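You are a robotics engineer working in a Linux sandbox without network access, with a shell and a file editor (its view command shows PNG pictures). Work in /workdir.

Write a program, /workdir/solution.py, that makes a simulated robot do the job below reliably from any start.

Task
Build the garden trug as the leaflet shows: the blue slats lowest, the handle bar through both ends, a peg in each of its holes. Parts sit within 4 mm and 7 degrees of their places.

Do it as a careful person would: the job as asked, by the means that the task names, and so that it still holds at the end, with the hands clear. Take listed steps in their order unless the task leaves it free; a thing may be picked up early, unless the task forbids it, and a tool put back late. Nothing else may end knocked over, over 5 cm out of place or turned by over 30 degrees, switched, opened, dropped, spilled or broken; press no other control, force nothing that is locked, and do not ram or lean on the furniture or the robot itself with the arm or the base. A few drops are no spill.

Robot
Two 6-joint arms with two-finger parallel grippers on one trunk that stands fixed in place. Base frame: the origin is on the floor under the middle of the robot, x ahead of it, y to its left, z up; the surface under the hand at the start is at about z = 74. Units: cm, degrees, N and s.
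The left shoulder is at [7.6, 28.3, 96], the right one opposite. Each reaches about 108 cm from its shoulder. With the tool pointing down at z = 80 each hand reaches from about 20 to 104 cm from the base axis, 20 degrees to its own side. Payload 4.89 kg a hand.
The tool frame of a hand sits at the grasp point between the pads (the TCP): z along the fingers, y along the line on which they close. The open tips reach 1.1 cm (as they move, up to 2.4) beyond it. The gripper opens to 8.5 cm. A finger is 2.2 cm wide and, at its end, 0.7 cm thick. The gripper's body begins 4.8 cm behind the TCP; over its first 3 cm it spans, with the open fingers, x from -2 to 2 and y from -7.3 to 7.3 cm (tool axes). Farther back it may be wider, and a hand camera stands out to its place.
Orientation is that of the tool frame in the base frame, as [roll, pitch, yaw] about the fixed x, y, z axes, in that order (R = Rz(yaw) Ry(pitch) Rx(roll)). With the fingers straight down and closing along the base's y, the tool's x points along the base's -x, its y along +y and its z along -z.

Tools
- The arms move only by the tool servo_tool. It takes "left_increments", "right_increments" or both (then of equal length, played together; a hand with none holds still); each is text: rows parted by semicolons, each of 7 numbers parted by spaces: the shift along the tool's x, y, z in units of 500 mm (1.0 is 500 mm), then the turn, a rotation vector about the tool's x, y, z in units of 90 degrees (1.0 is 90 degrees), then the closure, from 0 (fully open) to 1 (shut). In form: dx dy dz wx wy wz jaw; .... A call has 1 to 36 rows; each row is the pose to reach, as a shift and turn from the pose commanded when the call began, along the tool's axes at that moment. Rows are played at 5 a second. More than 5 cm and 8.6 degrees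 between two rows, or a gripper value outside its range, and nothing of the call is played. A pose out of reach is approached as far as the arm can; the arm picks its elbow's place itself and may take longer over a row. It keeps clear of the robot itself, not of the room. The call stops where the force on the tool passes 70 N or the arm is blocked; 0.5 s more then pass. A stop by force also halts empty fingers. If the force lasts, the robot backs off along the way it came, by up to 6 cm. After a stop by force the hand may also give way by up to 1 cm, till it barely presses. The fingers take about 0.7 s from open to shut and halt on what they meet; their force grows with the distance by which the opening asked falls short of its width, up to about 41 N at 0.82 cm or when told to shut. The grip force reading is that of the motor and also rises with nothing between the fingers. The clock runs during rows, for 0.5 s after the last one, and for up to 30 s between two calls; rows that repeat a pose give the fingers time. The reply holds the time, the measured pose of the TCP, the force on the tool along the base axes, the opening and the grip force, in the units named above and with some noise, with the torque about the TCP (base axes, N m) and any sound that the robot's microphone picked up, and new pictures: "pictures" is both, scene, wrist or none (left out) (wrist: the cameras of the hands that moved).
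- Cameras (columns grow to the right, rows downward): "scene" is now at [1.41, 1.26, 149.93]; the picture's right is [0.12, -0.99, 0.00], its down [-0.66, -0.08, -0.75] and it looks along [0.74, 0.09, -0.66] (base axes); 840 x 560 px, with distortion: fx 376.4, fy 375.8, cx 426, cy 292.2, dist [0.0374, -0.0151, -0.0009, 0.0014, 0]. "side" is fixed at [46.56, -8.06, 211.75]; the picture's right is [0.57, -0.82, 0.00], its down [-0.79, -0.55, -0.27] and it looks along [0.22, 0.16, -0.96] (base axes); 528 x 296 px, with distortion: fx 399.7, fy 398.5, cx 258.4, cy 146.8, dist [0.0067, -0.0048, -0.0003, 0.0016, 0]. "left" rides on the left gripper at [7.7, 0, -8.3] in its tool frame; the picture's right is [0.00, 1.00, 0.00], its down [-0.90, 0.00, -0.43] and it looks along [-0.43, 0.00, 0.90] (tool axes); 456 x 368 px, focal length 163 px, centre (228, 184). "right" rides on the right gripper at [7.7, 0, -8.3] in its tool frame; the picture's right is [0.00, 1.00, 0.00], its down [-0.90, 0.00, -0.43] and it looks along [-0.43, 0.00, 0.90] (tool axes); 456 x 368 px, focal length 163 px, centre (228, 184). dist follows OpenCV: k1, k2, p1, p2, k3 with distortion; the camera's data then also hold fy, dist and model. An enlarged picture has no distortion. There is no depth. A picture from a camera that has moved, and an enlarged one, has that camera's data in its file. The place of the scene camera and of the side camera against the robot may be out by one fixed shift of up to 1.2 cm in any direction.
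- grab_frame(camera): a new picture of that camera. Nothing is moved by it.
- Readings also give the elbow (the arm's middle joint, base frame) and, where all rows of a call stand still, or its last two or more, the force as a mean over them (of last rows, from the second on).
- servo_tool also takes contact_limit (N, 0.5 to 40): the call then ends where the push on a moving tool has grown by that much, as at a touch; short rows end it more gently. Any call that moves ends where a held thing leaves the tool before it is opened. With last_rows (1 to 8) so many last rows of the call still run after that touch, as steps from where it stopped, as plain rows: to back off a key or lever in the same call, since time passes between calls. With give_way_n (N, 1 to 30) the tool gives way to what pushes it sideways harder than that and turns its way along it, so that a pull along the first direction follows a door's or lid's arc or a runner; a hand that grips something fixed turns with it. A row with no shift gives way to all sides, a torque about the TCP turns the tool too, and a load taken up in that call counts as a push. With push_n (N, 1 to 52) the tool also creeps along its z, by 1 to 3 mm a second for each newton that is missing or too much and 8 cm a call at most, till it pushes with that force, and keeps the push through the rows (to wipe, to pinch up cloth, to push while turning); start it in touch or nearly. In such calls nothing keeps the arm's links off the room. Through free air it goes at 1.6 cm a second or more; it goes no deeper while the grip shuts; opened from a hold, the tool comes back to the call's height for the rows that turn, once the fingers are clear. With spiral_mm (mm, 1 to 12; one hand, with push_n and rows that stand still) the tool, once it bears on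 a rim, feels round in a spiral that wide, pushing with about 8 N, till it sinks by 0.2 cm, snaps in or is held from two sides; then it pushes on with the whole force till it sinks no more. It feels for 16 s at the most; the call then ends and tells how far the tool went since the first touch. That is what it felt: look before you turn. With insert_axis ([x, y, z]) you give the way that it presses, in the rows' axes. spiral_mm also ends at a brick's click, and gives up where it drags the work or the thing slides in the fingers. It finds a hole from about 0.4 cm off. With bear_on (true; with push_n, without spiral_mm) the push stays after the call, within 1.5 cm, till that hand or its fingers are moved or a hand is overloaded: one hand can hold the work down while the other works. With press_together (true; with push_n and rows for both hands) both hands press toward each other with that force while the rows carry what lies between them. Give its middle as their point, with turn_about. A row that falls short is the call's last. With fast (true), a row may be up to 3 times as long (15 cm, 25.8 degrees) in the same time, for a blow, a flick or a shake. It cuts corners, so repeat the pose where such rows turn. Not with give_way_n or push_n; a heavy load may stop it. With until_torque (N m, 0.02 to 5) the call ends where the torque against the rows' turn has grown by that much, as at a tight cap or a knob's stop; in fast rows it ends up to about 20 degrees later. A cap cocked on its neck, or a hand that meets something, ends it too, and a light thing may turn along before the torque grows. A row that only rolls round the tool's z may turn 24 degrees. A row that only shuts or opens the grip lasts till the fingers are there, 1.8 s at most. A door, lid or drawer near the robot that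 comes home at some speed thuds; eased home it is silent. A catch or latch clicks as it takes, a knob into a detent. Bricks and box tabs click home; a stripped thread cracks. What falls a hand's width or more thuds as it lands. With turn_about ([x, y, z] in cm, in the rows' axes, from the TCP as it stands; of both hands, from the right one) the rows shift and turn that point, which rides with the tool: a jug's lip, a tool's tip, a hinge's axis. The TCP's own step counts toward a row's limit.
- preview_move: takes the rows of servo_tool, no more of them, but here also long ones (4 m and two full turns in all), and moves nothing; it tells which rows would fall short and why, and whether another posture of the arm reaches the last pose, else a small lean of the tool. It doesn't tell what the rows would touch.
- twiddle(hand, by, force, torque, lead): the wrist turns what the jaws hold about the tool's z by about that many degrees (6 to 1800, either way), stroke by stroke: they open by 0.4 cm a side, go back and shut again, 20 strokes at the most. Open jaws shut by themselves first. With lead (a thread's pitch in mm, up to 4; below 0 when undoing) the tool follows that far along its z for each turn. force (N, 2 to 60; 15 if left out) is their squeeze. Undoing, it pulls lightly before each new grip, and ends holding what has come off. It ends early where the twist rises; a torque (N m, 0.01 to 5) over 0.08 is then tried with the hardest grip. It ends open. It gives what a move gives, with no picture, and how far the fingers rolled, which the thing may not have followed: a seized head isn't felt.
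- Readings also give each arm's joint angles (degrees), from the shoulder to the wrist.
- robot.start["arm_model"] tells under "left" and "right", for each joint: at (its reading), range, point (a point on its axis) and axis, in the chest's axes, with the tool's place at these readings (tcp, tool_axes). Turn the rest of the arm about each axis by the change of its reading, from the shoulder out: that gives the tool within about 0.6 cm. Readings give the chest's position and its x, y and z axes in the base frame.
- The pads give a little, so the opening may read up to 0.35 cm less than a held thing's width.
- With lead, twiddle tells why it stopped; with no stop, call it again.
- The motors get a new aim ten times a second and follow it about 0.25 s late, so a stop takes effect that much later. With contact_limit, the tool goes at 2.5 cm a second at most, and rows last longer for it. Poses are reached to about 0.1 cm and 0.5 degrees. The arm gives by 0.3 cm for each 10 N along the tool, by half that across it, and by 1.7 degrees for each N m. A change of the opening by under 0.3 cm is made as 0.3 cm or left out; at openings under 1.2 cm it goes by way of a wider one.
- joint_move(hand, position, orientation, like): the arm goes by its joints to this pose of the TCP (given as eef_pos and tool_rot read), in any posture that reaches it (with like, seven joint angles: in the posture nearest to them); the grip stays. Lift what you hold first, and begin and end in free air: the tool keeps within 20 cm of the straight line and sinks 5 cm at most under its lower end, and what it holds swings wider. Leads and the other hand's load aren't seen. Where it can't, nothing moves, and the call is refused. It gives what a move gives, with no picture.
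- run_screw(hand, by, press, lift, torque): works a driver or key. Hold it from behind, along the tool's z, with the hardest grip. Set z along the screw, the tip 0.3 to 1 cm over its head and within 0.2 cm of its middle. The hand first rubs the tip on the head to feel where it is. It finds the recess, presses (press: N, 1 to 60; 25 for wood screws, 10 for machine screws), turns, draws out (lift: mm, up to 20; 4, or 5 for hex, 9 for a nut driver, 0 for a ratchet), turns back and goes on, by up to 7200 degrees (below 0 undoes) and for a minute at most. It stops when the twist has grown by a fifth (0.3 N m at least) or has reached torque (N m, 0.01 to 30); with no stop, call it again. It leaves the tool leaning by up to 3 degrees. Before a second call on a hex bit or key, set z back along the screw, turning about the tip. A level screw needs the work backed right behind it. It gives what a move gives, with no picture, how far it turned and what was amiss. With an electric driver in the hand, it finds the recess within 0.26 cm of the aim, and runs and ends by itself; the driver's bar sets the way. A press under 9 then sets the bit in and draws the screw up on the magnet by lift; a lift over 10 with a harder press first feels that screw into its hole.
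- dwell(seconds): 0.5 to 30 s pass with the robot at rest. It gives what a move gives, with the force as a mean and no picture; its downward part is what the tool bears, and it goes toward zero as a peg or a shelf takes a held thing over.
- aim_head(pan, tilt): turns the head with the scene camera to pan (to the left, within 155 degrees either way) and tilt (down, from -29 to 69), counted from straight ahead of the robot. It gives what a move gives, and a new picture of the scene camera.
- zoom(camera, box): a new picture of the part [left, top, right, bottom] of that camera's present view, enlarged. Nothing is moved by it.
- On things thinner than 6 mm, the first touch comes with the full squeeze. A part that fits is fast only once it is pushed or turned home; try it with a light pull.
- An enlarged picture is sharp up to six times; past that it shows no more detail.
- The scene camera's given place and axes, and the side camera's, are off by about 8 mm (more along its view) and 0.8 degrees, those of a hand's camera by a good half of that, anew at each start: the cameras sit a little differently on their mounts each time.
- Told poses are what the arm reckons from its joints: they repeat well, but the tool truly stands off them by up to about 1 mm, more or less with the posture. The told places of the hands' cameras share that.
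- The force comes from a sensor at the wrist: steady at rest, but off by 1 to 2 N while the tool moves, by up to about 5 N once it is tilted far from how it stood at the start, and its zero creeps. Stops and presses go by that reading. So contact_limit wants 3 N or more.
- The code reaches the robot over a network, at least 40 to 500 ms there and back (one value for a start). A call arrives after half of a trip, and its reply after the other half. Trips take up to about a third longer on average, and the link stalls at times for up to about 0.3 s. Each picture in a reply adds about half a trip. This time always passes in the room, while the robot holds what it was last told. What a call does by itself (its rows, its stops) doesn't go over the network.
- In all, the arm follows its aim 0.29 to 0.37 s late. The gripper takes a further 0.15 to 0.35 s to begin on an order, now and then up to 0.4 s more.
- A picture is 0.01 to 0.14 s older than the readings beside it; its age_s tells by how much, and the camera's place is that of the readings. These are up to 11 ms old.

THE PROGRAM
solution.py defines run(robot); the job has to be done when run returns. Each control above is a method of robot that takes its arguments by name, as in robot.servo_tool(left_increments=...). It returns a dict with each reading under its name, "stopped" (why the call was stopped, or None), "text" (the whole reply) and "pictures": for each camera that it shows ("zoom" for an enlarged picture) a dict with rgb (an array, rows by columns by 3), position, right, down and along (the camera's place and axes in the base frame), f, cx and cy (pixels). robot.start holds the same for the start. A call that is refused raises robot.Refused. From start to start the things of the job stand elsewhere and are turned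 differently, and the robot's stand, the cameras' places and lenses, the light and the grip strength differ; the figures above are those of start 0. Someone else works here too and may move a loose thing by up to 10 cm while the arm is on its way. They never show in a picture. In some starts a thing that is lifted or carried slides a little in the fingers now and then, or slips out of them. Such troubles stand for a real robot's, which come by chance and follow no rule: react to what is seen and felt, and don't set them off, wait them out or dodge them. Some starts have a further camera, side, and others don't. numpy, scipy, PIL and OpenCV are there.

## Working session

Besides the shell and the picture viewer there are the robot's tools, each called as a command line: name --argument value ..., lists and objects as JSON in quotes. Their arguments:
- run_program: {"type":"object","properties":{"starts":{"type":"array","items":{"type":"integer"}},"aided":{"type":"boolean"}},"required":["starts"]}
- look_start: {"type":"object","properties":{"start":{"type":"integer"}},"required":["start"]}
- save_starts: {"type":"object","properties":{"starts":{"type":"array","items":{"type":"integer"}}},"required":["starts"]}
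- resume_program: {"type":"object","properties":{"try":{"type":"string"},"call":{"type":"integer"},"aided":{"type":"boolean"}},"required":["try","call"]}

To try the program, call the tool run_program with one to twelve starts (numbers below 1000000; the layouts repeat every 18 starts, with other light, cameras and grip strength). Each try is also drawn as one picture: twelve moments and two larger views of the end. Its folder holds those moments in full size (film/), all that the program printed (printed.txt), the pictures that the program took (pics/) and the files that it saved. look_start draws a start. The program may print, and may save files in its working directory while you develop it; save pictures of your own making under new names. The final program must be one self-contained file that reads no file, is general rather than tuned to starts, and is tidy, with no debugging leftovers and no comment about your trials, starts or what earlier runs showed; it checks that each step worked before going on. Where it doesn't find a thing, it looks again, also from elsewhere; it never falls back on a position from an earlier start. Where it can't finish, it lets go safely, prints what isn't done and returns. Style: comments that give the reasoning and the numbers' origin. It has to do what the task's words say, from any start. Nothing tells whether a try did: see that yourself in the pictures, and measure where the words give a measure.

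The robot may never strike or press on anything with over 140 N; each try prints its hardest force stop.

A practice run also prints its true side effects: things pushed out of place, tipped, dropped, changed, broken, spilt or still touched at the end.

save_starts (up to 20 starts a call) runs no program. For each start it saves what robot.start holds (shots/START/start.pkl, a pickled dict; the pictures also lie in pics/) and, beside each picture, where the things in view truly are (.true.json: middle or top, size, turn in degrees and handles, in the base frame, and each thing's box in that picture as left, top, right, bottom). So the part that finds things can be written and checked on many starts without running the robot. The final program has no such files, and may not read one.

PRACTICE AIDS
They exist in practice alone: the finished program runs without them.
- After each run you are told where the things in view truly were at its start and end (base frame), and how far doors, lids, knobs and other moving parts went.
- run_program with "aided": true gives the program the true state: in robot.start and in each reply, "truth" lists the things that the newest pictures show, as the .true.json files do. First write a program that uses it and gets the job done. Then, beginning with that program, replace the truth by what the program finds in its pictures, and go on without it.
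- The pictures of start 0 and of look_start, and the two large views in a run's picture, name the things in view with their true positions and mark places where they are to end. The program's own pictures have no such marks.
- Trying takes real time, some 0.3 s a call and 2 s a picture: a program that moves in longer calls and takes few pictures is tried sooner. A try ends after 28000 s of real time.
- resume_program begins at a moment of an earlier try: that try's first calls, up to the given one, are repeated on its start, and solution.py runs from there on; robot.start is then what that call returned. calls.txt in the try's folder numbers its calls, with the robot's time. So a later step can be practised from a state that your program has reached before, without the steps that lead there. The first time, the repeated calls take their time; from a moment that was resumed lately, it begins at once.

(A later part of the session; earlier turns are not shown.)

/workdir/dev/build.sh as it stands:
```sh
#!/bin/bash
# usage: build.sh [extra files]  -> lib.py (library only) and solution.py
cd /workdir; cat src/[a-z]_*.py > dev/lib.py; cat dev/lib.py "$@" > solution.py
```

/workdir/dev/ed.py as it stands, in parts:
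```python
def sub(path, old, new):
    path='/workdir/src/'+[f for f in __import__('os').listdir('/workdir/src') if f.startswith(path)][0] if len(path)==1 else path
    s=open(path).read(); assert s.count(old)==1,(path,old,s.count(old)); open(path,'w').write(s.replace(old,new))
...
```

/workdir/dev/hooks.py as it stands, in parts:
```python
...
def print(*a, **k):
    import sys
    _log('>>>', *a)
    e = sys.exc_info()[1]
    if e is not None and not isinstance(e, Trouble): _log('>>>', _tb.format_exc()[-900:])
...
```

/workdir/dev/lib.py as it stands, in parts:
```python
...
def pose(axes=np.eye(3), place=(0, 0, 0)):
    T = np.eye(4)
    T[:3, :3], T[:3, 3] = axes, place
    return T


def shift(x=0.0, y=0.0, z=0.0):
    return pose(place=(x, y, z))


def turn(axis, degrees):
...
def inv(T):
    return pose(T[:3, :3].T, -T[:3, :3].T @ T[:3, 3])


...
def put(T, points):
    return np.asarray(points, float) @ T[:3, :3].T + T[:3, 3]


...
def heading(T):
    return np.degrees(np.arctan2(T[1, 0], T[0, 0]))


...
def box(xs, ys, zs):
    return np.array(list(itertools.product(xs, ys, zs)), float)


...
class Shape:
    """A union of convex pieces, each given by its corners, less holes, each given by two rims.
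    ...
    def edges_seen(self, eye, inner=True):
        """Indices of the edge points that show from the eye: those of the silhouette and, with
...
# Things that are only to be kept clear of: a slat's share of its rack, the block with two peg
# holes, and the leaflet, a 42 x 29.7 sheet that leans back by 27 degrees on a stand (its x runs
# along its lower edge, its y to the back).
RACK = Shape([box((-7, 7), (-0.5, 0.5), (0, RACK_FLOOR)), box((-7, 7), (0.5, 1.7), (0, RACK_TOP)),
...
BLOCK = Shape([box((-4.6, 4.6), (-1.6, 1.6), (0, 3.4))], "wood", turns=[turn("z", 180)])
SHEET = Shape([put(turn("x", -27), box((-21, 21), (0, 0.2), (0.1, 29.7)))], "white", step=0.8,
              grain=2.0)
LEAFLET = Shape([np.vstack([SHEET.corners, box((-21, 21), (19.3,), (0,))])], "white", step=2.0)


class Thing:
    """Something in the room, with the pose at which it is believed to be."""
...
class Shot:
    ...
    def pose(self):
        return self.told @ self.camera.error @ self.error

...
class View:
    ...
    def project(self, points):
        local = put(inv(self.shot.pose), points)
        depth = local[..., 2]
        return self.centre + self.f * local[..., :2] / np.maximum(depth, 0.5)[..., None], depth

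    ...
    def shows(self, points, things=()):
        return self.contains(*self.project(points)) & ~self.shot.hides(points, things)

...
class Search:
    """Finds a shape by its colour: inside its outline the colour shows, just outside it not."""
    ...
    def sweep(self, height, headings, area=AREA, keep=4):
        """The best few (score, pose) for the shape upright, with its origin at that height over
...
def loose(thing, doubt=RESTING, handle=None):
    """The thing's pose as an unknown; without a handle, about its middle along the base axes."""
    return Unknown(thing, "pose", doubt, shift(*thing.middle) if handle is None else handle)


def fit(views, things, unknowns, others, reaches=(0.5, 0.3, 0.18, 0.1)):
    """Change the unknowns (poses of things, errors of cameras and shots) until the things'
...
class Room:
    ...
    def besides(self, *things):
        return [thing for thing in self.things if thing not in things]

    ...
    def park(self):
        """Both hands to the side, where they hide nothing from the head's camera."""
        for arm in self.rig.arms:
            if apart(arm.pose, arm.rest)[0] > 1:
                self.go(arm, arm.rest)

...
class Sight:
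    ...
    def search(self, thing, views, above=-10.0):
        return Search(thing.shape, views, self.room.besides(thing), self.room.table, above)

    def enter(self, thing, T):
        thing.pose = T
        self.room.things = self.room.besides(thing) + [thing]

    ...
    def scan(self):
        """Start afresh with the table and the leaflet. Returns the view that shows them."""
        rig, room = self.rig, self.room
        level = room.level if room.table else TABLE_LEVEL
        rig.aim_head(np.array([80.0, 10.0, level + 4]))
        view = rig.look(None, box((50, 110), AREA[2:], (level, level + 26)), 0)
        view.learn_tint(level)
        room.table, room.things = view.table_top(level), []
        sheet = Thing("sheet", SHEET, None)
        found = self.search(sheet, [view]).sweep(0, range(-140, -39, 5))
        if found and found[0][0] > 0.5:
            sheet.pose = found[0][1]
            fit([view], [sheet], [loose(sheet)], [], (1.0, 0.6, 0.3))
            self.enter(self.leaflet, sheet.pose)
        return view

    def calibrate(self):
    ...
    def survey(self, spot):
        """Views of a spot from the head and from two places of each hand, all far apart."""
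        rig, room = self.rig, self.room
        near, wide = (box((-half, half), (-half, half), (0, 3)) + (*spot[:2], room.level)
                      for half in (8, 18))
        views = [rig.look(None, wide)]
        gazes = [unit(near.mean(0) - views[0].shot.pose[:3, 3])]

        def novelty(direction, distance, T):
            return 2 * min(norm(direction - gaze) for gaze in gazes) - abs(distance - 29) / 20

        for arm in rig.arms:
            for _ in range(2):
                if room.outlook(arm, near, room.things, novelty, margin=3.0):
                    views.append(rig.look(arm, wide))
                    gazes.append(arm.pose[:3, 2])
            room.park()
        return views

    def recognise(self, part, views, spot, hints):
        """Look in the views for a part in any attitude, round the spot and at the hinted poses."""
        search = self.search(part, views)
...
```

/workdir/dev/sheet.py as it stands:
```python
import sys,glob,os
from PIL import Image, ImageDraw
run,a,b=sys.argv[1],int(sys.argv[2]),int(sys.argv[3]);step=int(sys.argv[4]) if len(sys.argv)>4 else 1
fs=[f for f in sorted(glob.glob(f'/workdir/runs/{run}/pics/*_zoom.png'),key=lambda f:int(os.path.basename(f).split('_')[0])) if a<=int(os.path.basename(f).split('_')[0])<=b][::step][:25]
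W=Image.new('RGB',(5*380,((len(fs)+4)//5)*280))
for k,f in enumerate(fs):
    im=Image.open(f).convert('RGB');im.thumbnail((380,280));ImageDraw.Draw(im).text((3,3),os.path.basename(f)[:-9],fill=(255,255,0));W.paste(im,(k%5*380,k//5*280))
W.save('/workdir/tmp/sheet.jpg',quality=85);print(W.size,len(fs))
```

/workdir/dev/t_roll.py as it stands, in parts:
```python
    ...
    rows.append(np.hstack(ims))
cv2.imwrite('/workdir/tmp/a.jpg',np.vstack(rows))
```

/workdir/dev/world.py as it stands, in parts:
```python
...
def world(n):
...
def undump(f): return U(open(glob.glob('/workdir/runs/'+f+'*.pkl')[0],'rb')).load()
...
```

```bash
cd /workdir && ls runs | tail -40; ls runs/028_start118 | head -80; cat dev/world.py; cat dev/t_plan.py; cat dev/force_rand.py; ls shots; cat shots/10/pics/*scene*.true.json 2>/dev/null | head -c 3000
```

```text
021_start16
021_start17
021_start20
021_start21
021_start22
021_start24
022_start22
022_start26
022_start28
022_start32
023_start100
023_start101
023_start102
023_start103
023_start104
023_start105
023_start106
023_start107
023_start108
023_start109
023_start110
023_start111
024_start112
024_start113
024_start114
024_start115
024_start116
024_start117
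024_start118
024_start119
024_start120
024_start121
024_start122
024_start123
025_start118
026_start117
027_start116
028_start118
029_start117
030_start116
calls.txt
d0053_rec.pkl
d0065_pick.pkl
d0065_rec.pkl
d0067_route.pkl
d0099_pick.pkl
d0123_pick.pkl
d0123_rec.pkl
d0146_pick.pkl
d0146_rec.pkl
d0169_rec.pkl
d0193_pick.pkl
d0193_rec.pkl
d0217_pick.pkl
d0217_rec.pkl
d0240_pick.pkl
d0240_rec.pkl
d0264_pick.pkl
d0264_rec.pkl
d0288_pick.pkl
d0288_rec.pkl
film
film.png
log.txt
o001_scan.jpg
o002_sight_frame.jpg
o003_sight_frame.jpg
o004_sight_frame.jpg
o005_sight_frame.jpg
o006_calibrate.jpg
o007_scan.jpg
o008_take_stock.jpg
o009_take_stock.jpg
o010_take_stock.jpg
o011_take_stock.jpg
o012_take_stock.jpg
o013_take_stock.jpg
o014_take_stock.jpg
o015_take_stock.jpg
o016_confirm.jpg
o017_confirm.jpg
o018_recognise.jpg
o019_recognise.jpg
o020_recognise.jpg
o021_confirm.jpg
o022_confirm.jpg
o023_confirm.jpg
o024_measure.jpg
o025_measure.jpg
o026_confirm.jpg
o027_confirm.jpg
o028_confirm.jpg
o029_confirm.jpg
o030_recognise.jpg
o031_recognise.jpg
o032_confirm.jpg
o033_confirm.jpg
o034_recognise.jpg
o035_recognise.jpg
o036_confirm.jpg
o037_confirm.jpg
o038_recognise.jpg
o039_recognise.jpg
o040_confirm.jpg
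o041_confirm.jpg
o042_recognise.jpg
o043_recognise.jpg
o044_confirm.jpg
o045_confirm.jpg
o046_recognise.jpg
o047_recognise.jpg
o048_confirm.jpg
o049_confirm.jpg
o050_recognise.jpg
o051_recognise.jpg
o052_confirm.jpg
o053_confirm.jpg
o054_recognise.jpg
o055_recognise.jpg
o056_confirm.jpg
"""Offline worlds from the saved truths."""
import sys; sys.path.insert(0,'/workdir/dev')
from lib import *
import pickle,json,glob,time
np.set_printoptions(precision=1,suppress=True,linewidth=180)
class R:
    class Refused(Exception): pass
def world(n):
    r=R();r.start=pickle.load(open(f'/workdir/shots/{n}/start.pkl','rb'));job=Job(r);s,room=job.sight,job.room
    th={}
    for f in glob.glob(f'/workdir/shots/{n}/pics/*.true.json'):
        for t in json.load(open(f))['things']: th[(t['name'],*t['centre'])]=t
    th=list(th.values());at=lambda t,z:shift(*t['centre'][:2],z)@turn('z',t['yaw'])
    sl=sorted([t for t in th if t['name']=='side slat'],key=lambda t:t['centre'][0]);bx=sl[0]['centre'][0];ys=sorted(t['centre'][1] for t in sl)
    room.table=Thing('table',Shape([box((bx-28,bx+42),(ys[0]-35,ys[-1]+37),(-3,0))],step=10),shift(z=74))
    s.enter(s.frame,at([t for t in th if t['name']=='trug frame'][0],74))
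    for p,t in zip([p for p in s.parts if 'slat' in p.name],sl):
        s.enter(p,at(t,76.5));room.things.append(Thing('rack',RACK,at(t,74)))
    s.enter(job.bar,at([t for t in th if t['name']=='handle bar'][0],75))
    for p,t in zip(s.parts[5:],[t for t in th if t['name']=='locking peg']): s.enter(p,at(t,76.5))
    s.enter(s.block,shift(bx-8.7,ys[0]+2.5,74)@turn('z',90))
    s.enter(s.leaflet,shift(max(bx+15,s.frame.pose[0,3]+13),s.frame.pose[1,3]+3,74)@turn('z',-90))
    for a in job.rig.arms: a.pose=a.aim=a.rest
    return job

class U(pickle.Unpickler):
    def persistent_load(s,p):
        if p[0]=='shape': return globals()[p[1]]
        r=R();r.start=p[1];return r
def undump(f): return U(open(glob.glob('/workdir/runs/'+f+'*.pkl')[0],'rb')).load()
def fmt(T): return f"{T[:3,3]} rpy{Rotation.from_matrix(T[:3,:3]).as_euler('xyz',degrees=True).round()}"
from world import *
def carry(job,arm,part,hold,twin):
    part.pose=twin;arm.pose=arm.aim=twin@hold.tool;arm.opening=hold.width;arm.hold(part)
def chain(job,place,parts,depth=0):
    pl=Planner(job.room,place);plan=cheapest([(*pl.pick_up(p),p) for p in parts])
    if plan[0]==np.inf:
        t=time.time();d=pl.push(parts[0])
        if not d or depth>2: return 'NOPICK',parts[0]
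        st=(d[2]-d[1])[:3,3];parts[0].pose=shift(*st-unit(st))@parts[0].pose
        return f'DRAG{st[:2]} {time.time()-t:.0f}s>'+chain(job,place,parts[:1],depth+1)[0],parts[0]
    cost,arm,hold,twin,way,part=plan;txt=f'{cost:.0f}{arm.name[0]}'
    if way: return txt,part
    carry(job,arm,part,hold,twin)
    if (m:=pl.meeting(arm,hold)):
        arm.load=None;arm.pose=arm.aim=arm.rest;return txt+'>pass',part
    T=pl.resting_pose(arm);arm.load=None;arm.pose=arm.aim=arm.rest
    if T is None: return txt+'>NOREST',part
    part.pose=T@arm.grip
    return txt+'>rest>'+(chain(job,place,[part],depth+1)[0] if depth<3 else 'LOOP'),part
if __name__=='__main__':
  for n in map(int,sys.argv[1:]):
    job=world(n);out=[];t0=time.time()
    while places:=job.open_places():
        place=places[0]
        parts=[p for p in job.sight.parts if p.shape is place.shape and p.pose is not None and p.seat is None]
        if not parts: break
        txt,part=chain(job,place,parts);out.append(txt)
        part.pose=place.pose;job.note_seat(part,place)
    print(n,job.frame.pose[:2,3],round(heading(job.frame.pose)),out,round(time.time()-t0),flush=True)
_R = dict(n=0, rng=None)
_tr0 = Room.travel
def _tr(self, arm, path):
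    if _R['rng'] is None: _R['rng'] = np.random.default_rng(int(abs(self.rig.robot.start['left_eef_pos'][0]) * 100) + int(self.rig.head_picture['f'] * 10))
    if arm.load and path and _R['n'] < 4 and _R['rng'].random() < 0.33:
        _R['n'] += 1
        fine = [T for A, B in zip([arm.aim, *path], path) for T in arm.linkage.glide(A, B, 2.0, 6)]
        k = _R['rng'].integers(1, len(fine) + 1)
        self.rig.play(arm, fine[:k])
        part, arm.load = arm.load, None
        print('forced drop', part.name, part.pose[:3, 3].round(1), f'{k}/{len(fine)}')
        w = arm.opening
        self.rig.set_opening(arm, w + 0.6); arm.load = part; self.rig.set_opening(arm, 0)
        print('still held')
        return self.rig.play(arm, fine[k:] + fine[-1:])
    _tr0(self, arm, path)
Room.travel = _tr
0
1
10
11
12
13
14
15
16
17
2
3
4
5
6
7
8
9
{"time_s": 0.0, "things": [{"name": "trug frame", "centre": [82.0, 9.3, 83.0], "size": [24.0, 12.0, 18.0], "yaw": 96.0, "tilt": 0, "foot_top_z": [74.0, 92.0], "box": [380, 218, 479, 294]}, {"name": "side slat", "centre": [79.6, 37.5, 76.5], "size": [21.4, 0.9, 3.8], "yaw": -90.0, "tilt": 0, "foot_top_z": [74.6, 78.4], "box": [286, 258, 365, 277]}, {"name": "side slat", "centre": [79.6, -17.5, 76.5], "size": [21.4, 0.9, 3.8], "yaw": -90.0, "tilt": 0, "foot_top_z": [74.6, 78.4], "box": [486, 277, 571, 296]}, {"name": "side slat", "centre": [84.4, 37.5, 76.5], "size": [21.4, 0.9, 3.8], "yaw": -90.0, "tilt": 0, "foot_top_z": [74.6, 78.4], "box": [293, 247, 369, 266]}, {"name": "side slat", "centre": [84.4, -17.5, 76.5], "size": [21.4, 0.9, 3.8], "yaw": -90.0, "tilt": 0, "foot_top_z": [74.6, 78.4], "box": [486, 265, 569, 284]}, {"name": "handle bar", "centre": [62.1, 5.8, 75.0], "size": [30.4, 2.0, 2.0], "yaw": -61.0, "tilt": 0, "foot_top_z": [74.0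, 76.0], "box": [371, 309, 490, 354]}, {"name": "locking peg", "centre": [64.2, -15.2, 76.5], "size": [1.6, 1.6, 5.0], "yaw": 6.0, "tilt": 0, "foot_top_z": [74.0, 79.0], "box": [518, 321, 526, 337]}, {"name": "locking peg", "centre": [93.7, -17.1, 76.5], "size": [1.6, 1.6, 5.0], "yaw": -36.0, "tilt": 0, "foot_top_z": [74.0, 79.0], "box": [520, 245, 527, 261]}]}
```

```bash
cd /workdir && python3 dev/sheet.py 2>&1 | tail -2; grep -n "leaflet\|PUSH\|RECOGNISE\|>>>\|plan\|pressed" runs/028_start118/log.txt | cut -c1-220 | head -60
```

```text
            ~~~~~~~~^^^
IndexError: list index out of range
2:[  2   138s] leaflet [98.91 20.94 74.08] rpy[ -0.    0.1 -97.4] [105.71  20.05  87.31]
18:[ 25   202s] leaflet [96.4  19.73 74.08] rpy[ -0.    0.  -97.1] [103.2   18.87  87.31]
27:[ 31   202s] plan blue slat [89.72 13.57 76.5 ] -> [86.68  9.71 77.1 ] 7.63 left fit [4.   0.   1.99] rpy[180.   0. 180.] direct cpu 1.0
32:[ 37   234s] >>> Trouble: the blue slat is not where it was.
46:[ 53   285s] RECOGNISE blue slat [89.72 13.57] False o018_recognise.jpg cpu 7.2
61:[ 65   331s] RECOGNISE blue slat [91.01  9.24] [92.5  13.74 74.5 ] rpy[89.   0.4 83.3] o020_recognise.jpg cpu 4.7
62:[ 65   331s] plan blue slat [ 79.85 -17.71  76.46] -> [86.69  9.72 77.1 ] 8.64 left fit [-1.18  0.    2.22] rpy[180. -20. 180.] direct cpu 3.2
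63:[ 65   331s] plan blue slat [92.5  13.74 74.5 ] -> [86.69  9.72 77.1 ] 29.65 left pass [ 9.74 -2.07  0.  ] rpy[  90.    0. -168.] INDIRECT cpu 0.3
82:[ 99   412s] plan blue slat [92.52 13.65 74.5 ] -> [77.32  8.75 77.13] 21.02 left pass [ 9.74 -2.07  0.  ] rpy[  90.    0. -168.] INDIRECT cpu 0.2
87:[108   429s] >>> Trouble: the fingers met something on the way down to the blue slat.
101:[123   474s] RECOGNISE blue slat [92.48 13.61] [92.5  13.6  74.84] rpy[100.8   0.6  83. ] o031_recognise.jpg cpu 3.6
102:[123   474s] plan blue slat [92.5  13.6  74.84] -> [77.32  8.75 77.13] inf cpu 0.1
103:[123   474s] plan blue slat [92.1  13.9  74.84] -> [77.32  8.75 77.13] 32.30 left shift [ 9.3   1.62 -0.31] rpy[-79.2   0.  180. ] INDIRECT cpu 0.1
104:[123   474s] PUSH blue slat [92.5  13.6  74.84] rpy[100.8   0.6  83. ] ('left', '[92.68 13.6  78.57] rpy[180.  20. 180.]', array([92.28, 13.9 , 78.57])) cpu 0.2
107:[130   493s] pressed [92.83 13.89 77.52] rpy[-179.9   20.2  179.8] [ 1.5 -3.2  5.2] "time: 492.7\nleft_eef_pos: [92.83, 13.89, 77.52]\nleft_tool_rot: [-179.9, 20.2, 179.8]\nleft_wrist_force: [1.5, -3.2, 5.2]\nleft_mo
122:[146   539s] RECOGNISE blue slat [92.12 14.01] [92.13 13.86 74.92] rpy[103.7   0.1  83.7] o035_recognise.jpg cpu 6.2
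123:[146   539s] plan blue slat [92.13 13.86 74.92] -> [77.32  8.75 77.13] inf cpu 0.1
124:[146   539s] plan blue slat [92.4  16.35 74.92] -> [77.32  8.75 77.13] 25.41 left shift [ 9.3   1.45 -0.36] rpy[ -76.3    0.  -180. ] INDIRECT cpu 0.1
125:[146   539s] PUSH blue slat [92.13 13.86 74.92] rpy[103.7   0.1  83.7] ('left', '[92.31 13.86 78.65] rpy[180.  20. 180.]', array([92.58, 16.35, 78.65])) cpu 0.3
129:[153   561s] pressed [93.1  16.19 77.52] rpy[-179.8   20.2 -179.8] [ 0.6 -3.6  5.3] "time: 561.1\nleft_eef_pos: [93.1, 16.19, 77.52]\nleft_tool_rot: [-179.8, 20.2, -179.8]\nleft_wrist_force: [0.6, -3.6, 5.3]\nleft_mo
146:[169   609s] RECOGNISE blue slat [92.29 16.28] [92.55 16.4  74.49] rpy[88.5  0.1 83.3] o039_recognise.jpg cpu 7.6
147:[169   609s] plan blue slat [92.55 16.4  74.49] -> [77.3   8.75 77.12] 15.54 left pass [ 9.3  -1.89  0.  ] rpy[ 90.   0. 180.] INDIRECT cpu 0.2
152:[178   633s] >>> Trouble: the fingers met something on the way down to the blue slat.
170:[193   679s] RECOGNISE blue slat [92.46 16.4 ] [92.5  16.44 74.58] rpy[-91.6   0.6  83.4] o043_recognise.jpg cpu 9.7
171:[193   679s] plan blue slat [92.5  16.44 74.58] -> [77.31  8.76 77.12] 20.73 left pass [ 7.   -1.89  0.  ] rpy[ 90.   0. 180.] INDIRECT cpu 0.5
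176:[202   704s] >>> Trouble: the fingers met something on the way down to the blue slat.
195:[217   750s] RECOGNISE blue slat [92.45 16.39] [92.49 16.41 74.53] rpy[-90.5   0.2  83.5] o047_recognise.jpg cpu 9.0
196:[217   750s] plan blue slat [92.49 16.41 74.53] -> [77.32  8.75 77.12] 21.28 left pass [ 9.3  -1.89  0.  ] rpy[ 90.   0. 180.] INDIRECT cpu 0.4
197:[217   750s] plan blue slat [92.55 16.91 74.53] -> [77.32  8.75 77.12] 21.23 left pass [ 9.3  -1.89  0.  ] rpy[ 90.   0. 180.] INDIRECT cpu 0.4
198:[217   750s] PUSH blue slat [92.49 16.41 74.53] rpy[-90.5   0.2  83.5] ('left', '[92.66 16.46 78.26] rpy[-180.   20. -165.]', array([92.72, 16.96, 78.26])) cpu 0.5
201:[224   776s] pressed [93.04 16.88 77.54] rpy[-180.    20.4 -164.9] [ 0.5 -3.1  4.5] "time: 776.1\nleft_eef_pos: [93.04, 16.88, 77.54]\nleft_tool_rot: [-180.0, 20.4, -164.9]\nleft_wrist_force: [0.5, -3.1, 4.5]\nleft_m
216:[240   825s] RECOGNISE blue slat [92.56 16.93] [92.68 16.81 74.55] rpy[-91.3   0.5  83.4] o051_recognise.jpg cpu 4.1
217:[240   825s] plan blue slat [92.68 16.81 74.55] -> [77.33  8.75 77.12] 24.54 left pass [ 9.3  -1.89  0.  ] rpy[ 90.   0. 180.] INDIRECT cpu 0.4
222:[249   845s] >>> Trouble: the fingers met something on the way down to the blue slat.
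244:[264   890s] RECOGNISE blue slat [92.6 16.8] [92.6  16.85 74.61] rpy[-91.3   0.6  83.3] o055_recognise.jpg cpu 12.1
245:[264   890s] plan blue slat [92.6  16.85 74.61] -> [77.32  8.75 77.12] 27.23 left pass [ 7.   -1.89  0.  ] rpy[ 90.   0. 180.] INDIRECT cpu 0.5
250:[273   918s] >>> Trouble: the fingers met something on the way down to the blue slat.
272:[288   962s] RECOGNISE blue slat [92.57 16.8 ] [92.6  16.83 74.54] rpy[-90.3   0.2  83.4] o059_recognise.jpg cpu 11.4
273:[288   962s] plan blue slat [92.6  16.83 74.54] -> [77.34  8.76 77.12] 27.82 left pass [ 9.3  -1.89  0.  ] rpy[ 90.   0. 180.] INDIRECT cpu 0.4
274:[288   962s] plan blue slat [92.55 16.33 74.54] -> [77.34  8.76 77.12] 27.87 left pass [ 9.3  -1.89  0.  ] rpy[ 90.   0. 180.] INDIRECT cpu 0.4
275:[288   962s] PUSH blue slat [92.6  16.83 74.54] rpy[-90.3   0.2  83.4] ('left', '[92.78 16.87 78.27] rpy[-180.   20. -165.]', array([92.72, 16.38, 78.27])) cpu 0.5
278:[295   990s] pressed [93.23 16.7  77.53] rpy[ 179.7   20.3 -165.3] [0.5 1.3 4.8] "time: 990.5\nleft_eef_pos: [93.23, 16.7, 77.53]\nleft_tool_rot: [179.7, 20.3, -165.3]\nleft_wrist_force: [0.5, 1.3, 4.8]\nleft_moment:
293:[311  1038s] RECOGNISE blue slat [92.58 16.35] [92.8  16.4  74.54] rpy[-90.8   0.2  83.3] o063_recognise.jpg cpu 5.1
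294:[311  1038s] plan blue slat [92.8  16.4  74.54] -> [77.29  8.74 77.12] 30.81 left pass [ 9.3  -1.89  0.  ] rpy[ 90.   0. 180.] INDIRECT cpu 0.4
299:[320  1059s] >>> Trouble: the fingers met something on the way down to the blue slat.
315:[335  1099s] RECOGNISE blue slat [92.76 16.4 ] False o066_recognise.jpg cpu 5.1
329:[347  1143s] RECOGNISE blue slat [90.98  9.23] [92.85 16.46 74.48] rpy[-91.2   0.4  83.2] o068_recognise.jpg cpu 2.9
330:[347  1143s] plan blue slat [92.85 16.46 74.48] -> [77.3   8.75 77.12] 37.34 left pass [ 7.   -1.89  0.  ] rpy[ 90.   0. 180.] INDIRECT cpu 0.3
335:[356  1161s] >>> Trouble: the fingers met something on the way down to the blue slat.
350:[371  1200s] RECOGNISE blue slat [92.76 16.46] [92.74 16.3  74.94] rpy[101.8   1.   82.4] o072_recognise.jpg cpu 7.4
351:[371  1200s] plan blue slat [92.74 16.3  74.94] -> [77.32  8.75 77.12] 48.08 left shift [ 9.3   1.58 -0.33] rpy[-78.2   0.  180. ] INDIRECT cpu 0.1
352:[371  1200s] plan blue slat [92.55 16.77 74.94] -> [77.32  8.75 77.12] 47.13 left shift [ 9.3   1.58 -0.33] rpy[-78.2   0.  180. ] INDIRECT cpu 0.1
353:[371  1200s] PUSH blue slat [92.74 16.3  74.94] rpy[101.8   1.   82.4] ('left', '[92.91 16.35 78.67] rpy[-180.   20. -165.]', array([92.72, 16.81, 78.67])) cpu 0.3
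356:[378  1223s] pressed [93.27 16.81 77.54] rpy[-179.7   20.  -164.7] [ 1.1 -3.1  4.9] "time: 1223.3\nleft_eef_pos: [93.27, 16.81, 77.54]\nleft_tool_rot: [-179.7, 20.0, -164.7]\nleft_wrist_force: [1.1, -3.1, 4.9]\nleft_
371:[394  1271s] RECOGNISE blue slat [92.56 17.03] [92.73 16.85 74.52] rpy[92.3  0.6 83.3] o076_recognise.jpg cpu 4.7
372:[394  1271s] plan blue slat [92.73 16.85 74.52] -> [77.3   8.75 77.12] 37.95 left pass [ 9.3  -1.89  0.  ] rpy[ 90.   0. 180.] INDIRECT cpu 0.2
377:[403  1292s] >>> Trouble: the fingers met something on the way down to the blue slat.
394:[418  1330s] RECOGNISE blue slat [92.68 16.84] [92.7  16.82 74.54] rpy[-90.1   0.2  83.4] o080_recognise.jpg cpu 5.8
395:[418  1330s] plan blue slat [92.7  16.82 74.54] -> [77.31  8.75 77.12] 42.70 left pass [ 7.   -1.89  0.  ] rpy[ 90.   0. 180.] INDIRECT cpu 0.4
400:[427  1352s] >>> Trouble: the fingers met something on the way down to the blue slat.
```

View /workdir/runs/028_start118/o031_recognise.jpg

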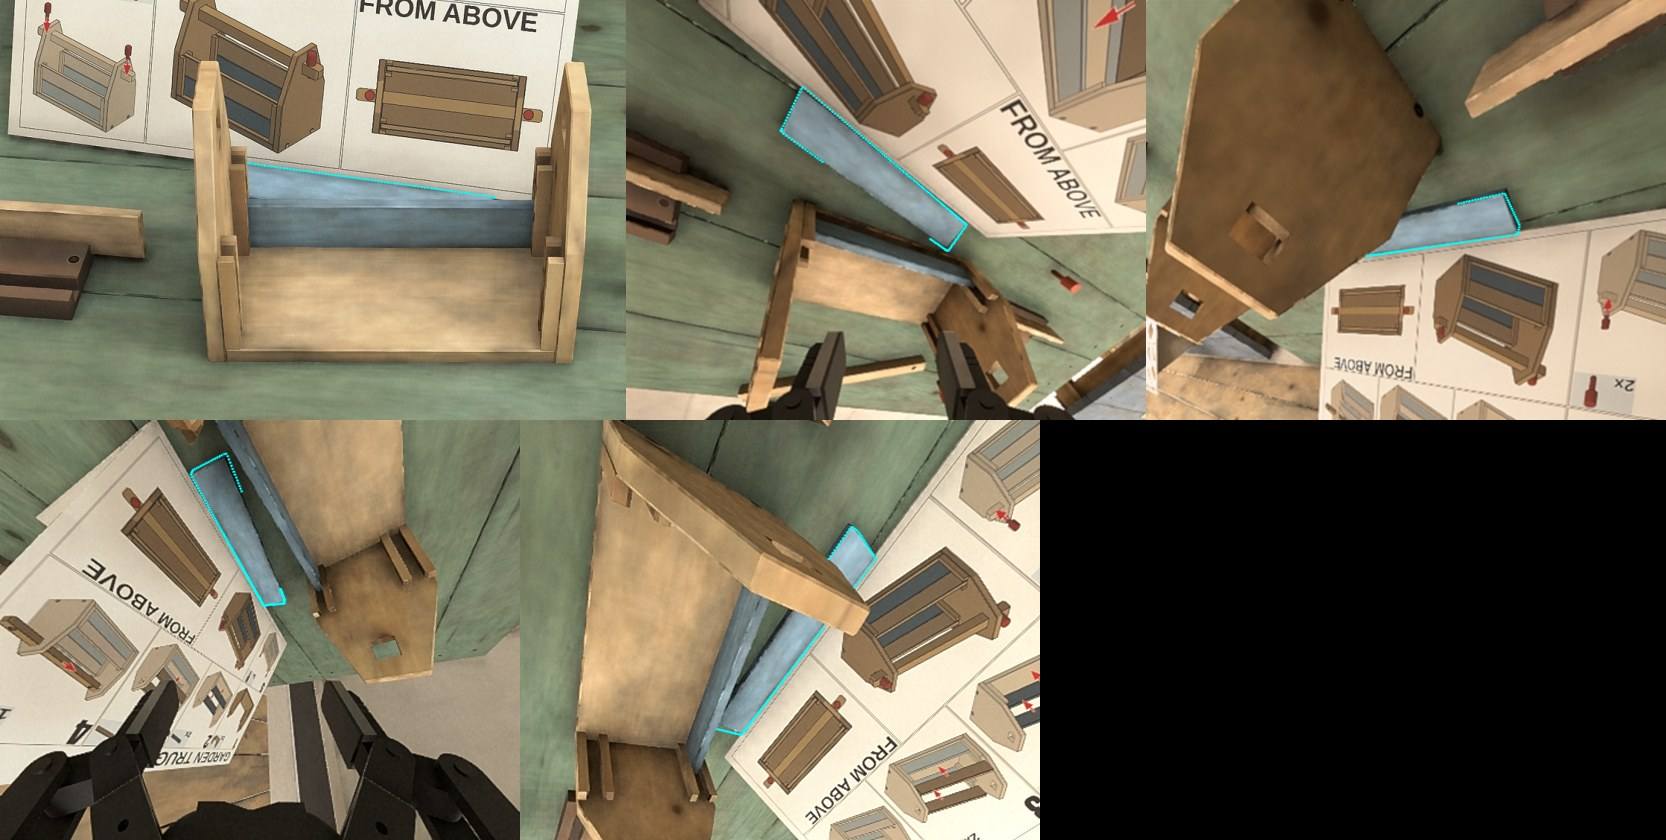

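View /workdir/runs/028_start118/o007_scan.jpg

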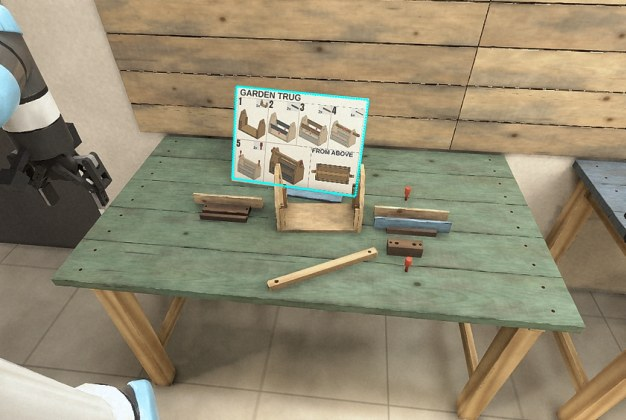

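```bash
cd /workdir/dev && cat > t_sheet.py <<'E'
from world import *
np.set_printoptions(precision=2,suppress=True,linewidth=180)
def overlay(v, things, others, h=420):
    k = h / v.size[1]
    im = cv2.resize(np.ascontiguousarray(v.picture['rgb'][:, :, ::-1]).astype(np.uint8), None, fx=k, fy=k, interpolation=cv2.INTER_AREA)
    for t in things:
        i = t.shape.edges_seen(put(inv(t.pose), v.shot.pose[:3, 3])); X = put(t.pose, t.shape.points[i])
        X = X[v.shows(X, others)]
        for u in v.project(X)[0]: cv2.circle(im, tuple(np.round(((u + .5) * k - .5) * 8).astype(int)), 8, (255, 0, 255), -1, cv2.LINE_AA, 3)
    return im
def save(views,things,others,name):
    ims=[overlay(v,things,others) for v in views]
    rows = [np.hstack(ims[r:r + 3]) for r in range(0, len(ims), 3)]; w = max(r.shape[1] for r in rows)
    cv2.imwrite(name, np.vstack([np.pad(r, ((0, 0), (0, w - r.shape[1]), (0, 0))) for r in rows]))
if __name__=='__main__':
  for f in sys.argv[1:]:
    d=undump(f);job=d['job'];views=d['views'];s=job.sight
    others=job.room.besides(s.leaflet)
    sheet=Thing('sheet',SHEET,s.leaflet.pose.copy())
    print(f,'level',round(job.room.level,2),'start',sheet.pose[:3,3],round(heading(sheet.pose),1))
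    save(views,[sheet],others,'/workdir/tmp/a.jpg')
    r=fit(views,[sheet],[loose(sheet,(2,2,1,2,2,3))],others,(2,1.5,1,.7,.5,.3,.3))
    print('  ',r[sheet],sheet.pose[:3,3],Rotation.from_matrix(sheet.pose[:3,:3]).as_euler('xyz',degrees=True))
    save(views,[sheet],others,'/workdir/tmp/b.jpg')
E
python3 t_sheet.py 028_start118/d0053 028_start118/d0065_rec 028_start118/d0169 028_start118/d0123_rec
```

```text
028_start118/d0053 level 74.01 start [96.4  19.73 74.08] -97.1
   0.9130434782608695 [95.08 19.44 74.56] [ -2.8   -0.21 -95.76]
028_start118/d0065_rec level 74.01 start [96.4  19.73 74.08] -97.1
   0.9075425790754258 [95.07 19.41 74.6 ] [ -2.29  -0.02 -95.6 ]
028_start118/d0169 level 74.01 start [96.4  19.73 74.08] -97.1
   0.9261477045908184 [95.15 19.42 74.5 ] [ -2.14   0.07 -95.85]
028_start118/d0123_rec level 74.01 start [96.4  19.73 74.08] -97.1
   0.8791208791208791 [95.13 19.42 74.54] [ -2.42  -0.05 -95.73]
```

View /workdir/tmp/b.jpg

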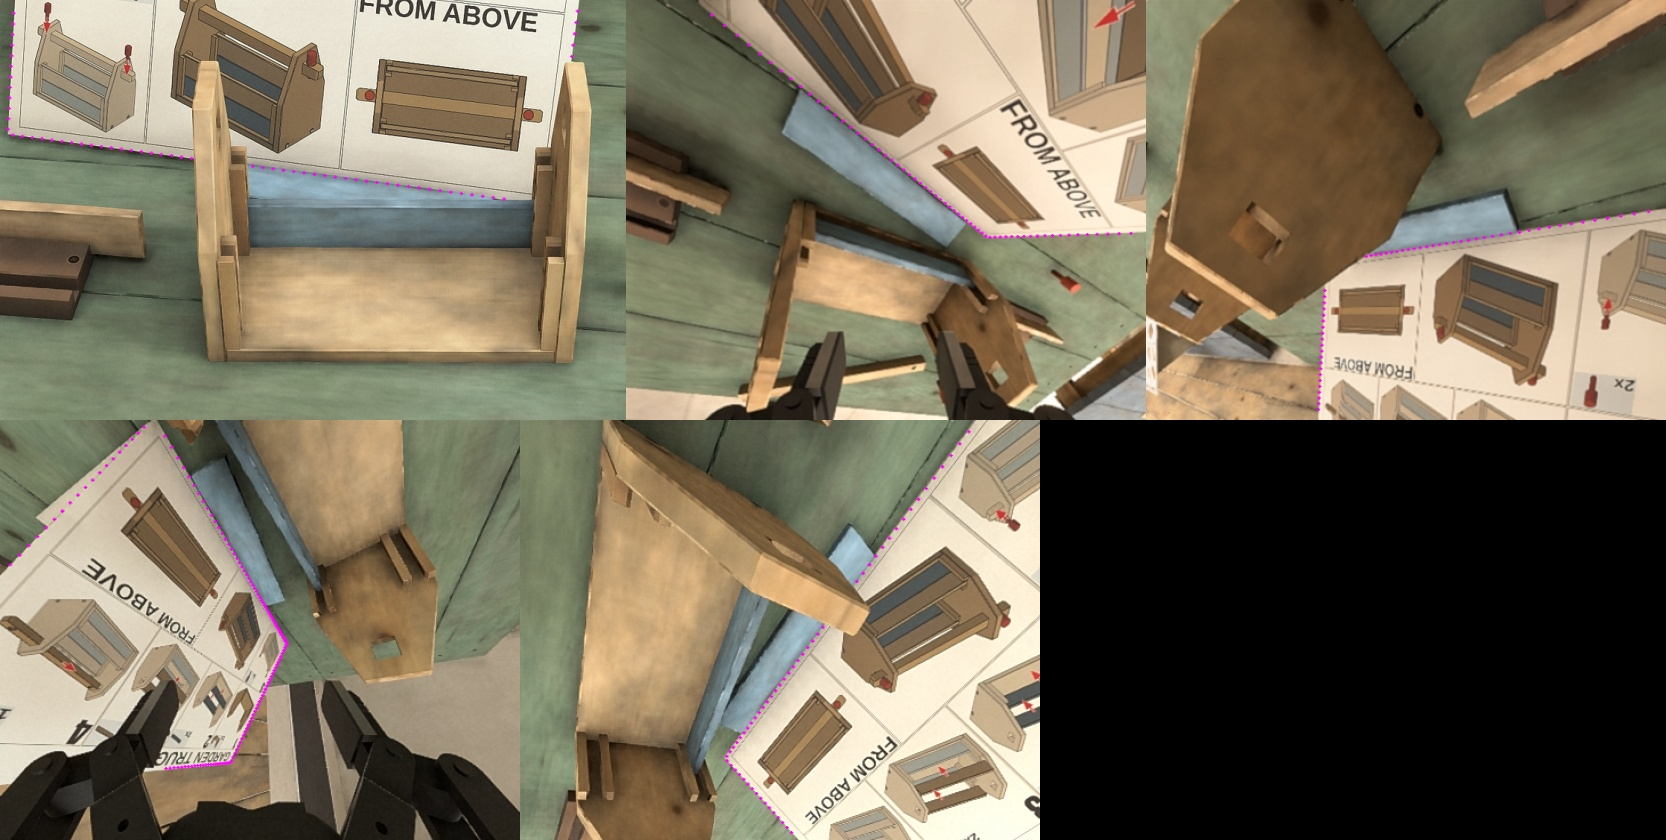

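```bash
cd /workdir/dev && ls ../runs/*/d*_rec.pkl | awk -F/ '{print $3}' | uniq -c | tail -40
```

```text
      3 016_start84
      7 017_start56
      7 017_start63
      9 017_start75
      6 018_start0
      2 018_start11
      5 018_start13
      9 018_start7
      6 019_start0
     13 019_start1
      3 019_start2
      4 019_start3
      8 019_start4
     14 019_start5
      4 019_start6
      8 019_start7
      5 019_start8
      5 019_start9
      4 020_start0
      8 020_start1
      5 020_start10
     11 020_start11
      1 020_start12
     22 020_start13
      6 020_start5
      8 020_start7
     14 021_start11
      7 021_start13
     22 021_start14
     12 021_start15
     19 021_start16
      1 021_start21
     12 021_start22
      3 021_start24
      9 022_start22
      5 022_start26
      4 022_start28
      1 022_start32
     10 028_start118
      4 030_start116
```

```bash
cd /workdir/dev && for r in 019_start1 019_start5 019_start7 020_start1 020_start11 020_start13 021_start11 021_start14 021_start15 021_start16 021_start22 022_start22 022_start26 022_start28 030_start116; do for f in $(ls ../runs/$r/d*_rec.pkl | head -2); do python3 t_sheet.py ${r}/$(basename $f .pkl) 2>&1 | tail -2 | tr '\n' ' '; echo; done; done
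```

```text
019_start1/d0098_rec level 74.0 start [103.7   24.14  74.09] -87.6    1.0 [102.84  24.05  74.38] [ -2.19   0.21 -87.49] 
019_start1/d0119_rec level 74.0 start [103.7   24.14  74.09] -87.6    1.0 [102.68  23.96  74.51] [ -1.81  -0.   -88.11] 
019_start5/d0096_rec level 74.05 start [89.3   4.16 74.1 ] -85.9    1.0 [88.76  4.06 74.46] [ -2.05   0.68 -85.91] 
019_start5/d0202_rec level 74.05 start [89.3   4.16 74.1 ] -85.9    0.9377289377289377 [88.61  4.18 74.64] [ -2.57   0.37 -85.76] 
019_start7/d0044_rec level 74.04 start [89.87 20.92 74.08] -92.1    0.9373297002724795 [88.37 21.2  74.49] [ -2.45  -0.13 -93.61] 
019_start7/d0076_rec level 74.04 start [89.87 20.92 74.08] -92.1    0.949468085106383 [88.36 21.21 74.46] [ -2.95  -0.1  -93.62] 
020_start1/d0102_rec level 74.01 start [103.7   24.14  74.09] -87.6    1.0 [102.85  24.05  74.36] [ -2.18   0.16 -87.43] 
020_start1/d0207_rec level 74.01 start [103.7   24.14  74.09] -87.6    1.0 [102.78  24.07  74.32] [ -2.64  -0.07 -87.28] 
020_start11/d0096_rec level 74.05 start [95.73 33.65 74.13] -91.6    0.9943181818181818 [94.98 33.58 74.58] [ -2.36   0.02 -90.8 ] 
020_start11/d0107_rec level 74.05 start [95.73 33.65 74.13] -91.6    0.990990990990991 [94.98 33.58 74.58] [ -2.67  -0.26 -90.99] 
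020_start13/d0098_rec level 74.02 start [101.03  26.02  74.1 ] -94.9    0.9776119402985075 [100.08  26.03  74.53] [ -1.95  -0.19 -94.69] 
020_start13/d0127_rec level 74.02 start [101.03  26.02  74.1 ] -94.9    1.0 [100.26  25.99  74.46] [ -2.7    0.68 -94.21] 
021_start11/d0096_rec level 74.01 start [96.08 34.   74.08] -92.7    0.9795918367346939 [95.07 33.57 74.46] [ -2.31  -0.   -90.95] 
021_start11/d0107_rec level 74.01 start [96.08 34.   74.08] -92.7    1.0 [94.9  33.41 74.65] [ -2.74  -0.34 -91.04] 
021_start14/d0064_rec level 73.98 start [104.54  21.24  74.06] -87.4    0.9768115942028985 [103.59  21.14  74.46] [ -2.13  -0.1  -87.33] 
021_start14/d0075_rec level 73.98 start [104.54  21.24  74.06] -87.4    1.0 [103.58  21.12  74.4 ] [ -2.22  -0.   -87.3 ] 
021_start15/d0045_rec level 73.99 start [100.97   2.37  74.07] -78.2    0.9813664596273292 [100.29   2.29  74.47] [ -2.43   0.07 -78.24] 
021_start15/d0075_rec level 73.99 start [100.97   2.37  74.07] -78.2    1.0 [100.3    2.27  74.4 ] [ -2.13   0.15 -78.3 ] 
021_start16/d0129_rec level 73.94 start [94.97 19.34 74.02] -86.8    0.9834710743801653 [94.26 19.33 74.43] [ -2.87  -0.01 -86.8 ] 
021_start16/d0159_rec level 73.94 start [94.97 19.34 74.02] -86.8    0.9834437086092715 [94.28 19.33 74.4 ] [ -2.77   0.02 -86.72] 
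021_start22/d0046_rec level 74.01 start [89.94 20.79 74.09] -88.7    0.991869918699187 [89.23 20.7  74.46] [ -2.19   0.05 -88.28] 
021_start22/d0058_rec level 74.01 start [89.94 20.79 74.09] -88.7    1.0 [89.19 20.7  74.48] [ -2.66   0.04 -88.21] 
022_start22/d0045_rec level 74.01 start [89.96 20.79 74.1 ] -88.7    0.9858299595141701 [89.24 20.7  74.45] [ -2.11   0.07 -88.23] 
022_start22/d0057_rec level 74.01 start [89.96 20.79 74.1 ] -88.7    1.0 [89.2  20.7  74.47] [ -2.74   0.03 -88.22] 
022_start26/d0097_rec level 74.03 start [91.22 13.14 74.12] -89.4    0.9572192513368984 [90.35 13.04 74.41] [ -2.15  -0.14 -89.07] 
022_start26/d0129_rec level 74.03 start [91.22 13.14 74.12] -89.4    0.9597989949748744 [90.39 13.04 74.39] [ -2.09  -0.2  -89.03] 
022_start28/d0063_rec level 73.96 start [95.73 19.42 74.04] -96.5    1.0 [94.98 19.4  74.52] [ -3.15  -0.21 -96.07] 
022_start28/d0229_rec level 73.96 start [95.73 19.42 74.04] -96.5    1.0 [95.14 18.8  74.87] [ -1.74   0.17 -97.7 ] 
030_start116/d0053_rec level 74.02 start [91.09 13.06 74.11] -89.4    1.0 [90.28 12.97 74.53] [ -3.11   0.05 -88.92] 
030_start116/d0079_rec level 74.02 start [91.09 13.06 74.11] -89.4    1.0 [90.38 12.92 74.35] [ -2.1    0.08 -88.97] 
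```

```bash
cd /workdir/dev && cat ed.py && cat > e26.py <<'E'
from ed import *
sub('a','''a 42 x 29.7 sheet that leans back by 27 degrees on a stand (its x runs
# along its lower edge, its y to the back).''','''a 42 x 29.7 sheet that leans back on a stand, its lower edge 5 mm above
# the table (its x runs along that edge, its y to the back).''')
sub('a','''SHEET = Shape([put(turn("x", -27), box((-21, 21), (0, 0.2), (0.1, 29.7)))], "white", step=0.8,
              grain=2.0)
LEAFLET = Shape([np.vstack([SHEET.corners, box((-21, 21), (19.3,), (0,))])], "white", step=2.0)
''','''SHEET = Shape([put(shift(z=0.5) @ turn("x", -29.4), box((-21, 21), (0, 0.2), (0, 29.7)))], "white",
              step=0.8, grain=2.0)
LEAFLET = Shape([np.vstack([SHEET.corners, box((-21, 21), (0, 20), (0,))])], "white", step=2.0)
''')
sub('f','''        sheet = Thing("sheet", SHEET, None)
        found = self.search(sheet, [view]).sweep(0, range(-140, -39, 5))
        if found and found[0][0] > 0.5:
            sheet.pose = found[0][1]
            fit([view], [sheet], [loose(sheet)], [], (1.0, 0.6, 0.3))
            self.enter(self.leaflet, sheet.pose)
        return view
''','''        found = Search(SHEET, [view], [], room.table).sweep(0, range(-140, -39, 5))
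        if found and found[0][0] > 0.5:
            self.enter(self.leaflet, found[0][1])
            self.refine_leaflet([view])
        return view

    def refine_leaflet(self, views):
        """Fit the sheet's outline. From one place alone its distance stays in doubt by 1 cm."""
        sheet, others = Thing("sheet", SHEET, self.leaflet.pose), self.room.besides(self.leaflet)
        unknowns = [loose(sheet, (1, 1, 0.04, 0.05, 0.05, 3))]
        if fit(views, [sheet], unknowns, others, (1.0, 0.6, 0.3))[sheet] > 0.5:
            self.leaflet.pose = sheet.pose
''')
sub('f','''                    gazes.append(arm.pose[:3, 2])
            room.park()
        return views
''','''                    gazes.append(arm.pose[:3, 2])
            room.park()
        if self.leaflet.pose is not None:
            self.refine_leaflet(views)
        return views
''')
E
python3 e26.py && ./build.sh dev/debug.py dev/hooks.py; cat > t_sheet2.py <<'E'
from world import *
np.set_printoptions(precision=2,suppress=True,linewidth=180)
for f in sys.argv[1:]:
    d=undump(f);job=d['job'];views=d['views'];s=job.sight
    s.leaflet.pose=shift(z=job.room.level-s.leaflet.pose[2,3])@s.leaflet.pose
    a=s.leaflet.pose.copy();s.refine_leaflet(views);print(f,a[:3,3],round(heading(a),1),s.leaflet.pose[:3,3],round(heading(s.leaflet.pose),1))
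E
python3 t_sheet2.py 028_start118/d0053 028_start118/d0065_rec 028_start118/d0169 019_start7/d0044_rec 021_start11/d0096_rec 022_start28/d0229_rec 022_start28/d0063_rec
cat > t_sheet3.py <<'E'
from world import *
np.set_printoptions(precision=2,suppress=True,linewidth=180)
# the leaflet from the start pictures
for n in range(18):
    job=world(n);rig=job.rig;pic=rig.head_picture
    print(n,pic.keys()); break
E
python3 t_sheet3.py
```

```text
def sub(path, old, new):
    path='/workdir/src/'+[f for f in __import__('os').listdir('/workdir/src') if f.startswith(path)][0] if len(path)==1 else path
    s=open(path).read(); assert s.count(old)==1,(path,old,s.count(old)); open(path,'w').write(s.replace(old,new))
def cut(path, start, end, new):
    path='/workdir/src/'+[f for f in __import__('os').listdir('/workdir/src') if f.startswith(path)][0] if len(path)==1 else path
    s=open(path).read(); assert s.count(start)==1,(path,start,s.count(start)); i=s.index(start); j=s.index(end,i) if end else len(s)
    open(path,'w').write(s[:i]+new+s[j:])
028_start118/d0053 [96.4  19.73 74.01] -97.1 [95.64 19.6  74.05] -97.4
028_start118/d0065_rec [96.4  19.73 74.01] -97.1 [95.54 19.54 74.12] -97.2
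028_start118/d0169 [96.4  19.73 74.01] -97.1 [95.55 19.84 74.18] -97.4
019_start7/d0044_rec [89.87 20.92 74.04] -92.1 [88.98 20.57 74.18] -91.9
021_start11/d0096_rec [96.08 34.   74.01] -92.7 [95.12 33.57 74.03] -90.9
022_start28/d0229_rec [95.73 19.42 73.96] -96.5 [95.78 19.4  73.96] -97.6
022_start28/d0063_rec [95.73 19.42 73.96] -96.5 [95.11 19.4  73.99] -96.0
0 dict_keys(['position', 'right', 'down', 'along', 'f', 'cx', 'cy', 'fy', 'dist', 'model', 'age_s', 'rgb'])
```

```bash
cd /workdir/dev && python3 - <<'E'
from ed import *
sub('f','others, (1.0, 0.6, 0.3))[sheet] > 0.5:','others, (2.0, 1.5, 1.0, 0.7, 0.5, 0.3))[sheet] > 0.5:')
E
./build.sh dev/debug.py dev/hooks.py; python3 t_sheet2.py 028_start118/d0053 028_start118/d0065_rec 028_start118/d0169 019_start7/d0044_rec 021_start11/d0096_rec 022_start28/d0229_rec 022_start28/d0063_rec
```

```text
028_start118/d0053 [96.4  19.73 74.01] -97.1 [95.14 19.45 74.1 ] -95.7
028_start118/d0065_rec [96.4  19.73 74.01] -97.1 [95.14 19.4  74.13] -95.7
028_start118/d0169 [96.4  19.73 74.01] -97.1 [95.19 19.42 74.09] -95.9
019_start7/d0044_rec [89.87 20.92 74.04] -92.1 [88.42 21.2  74.07] -93.6
021_start11/d0096_rec [96.08 34.   74.01] -92.7 [95.12 33.57 74.03] -90.9
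022_start28/d0229_rec [95.73 19.42 73.96] -96.5 [95.79 19.4  73.96] -97.6
022_start28/d0063_rec [95.73 19.42 73.96] -96.5 [95.11 19.4  73.99] -96.0
```

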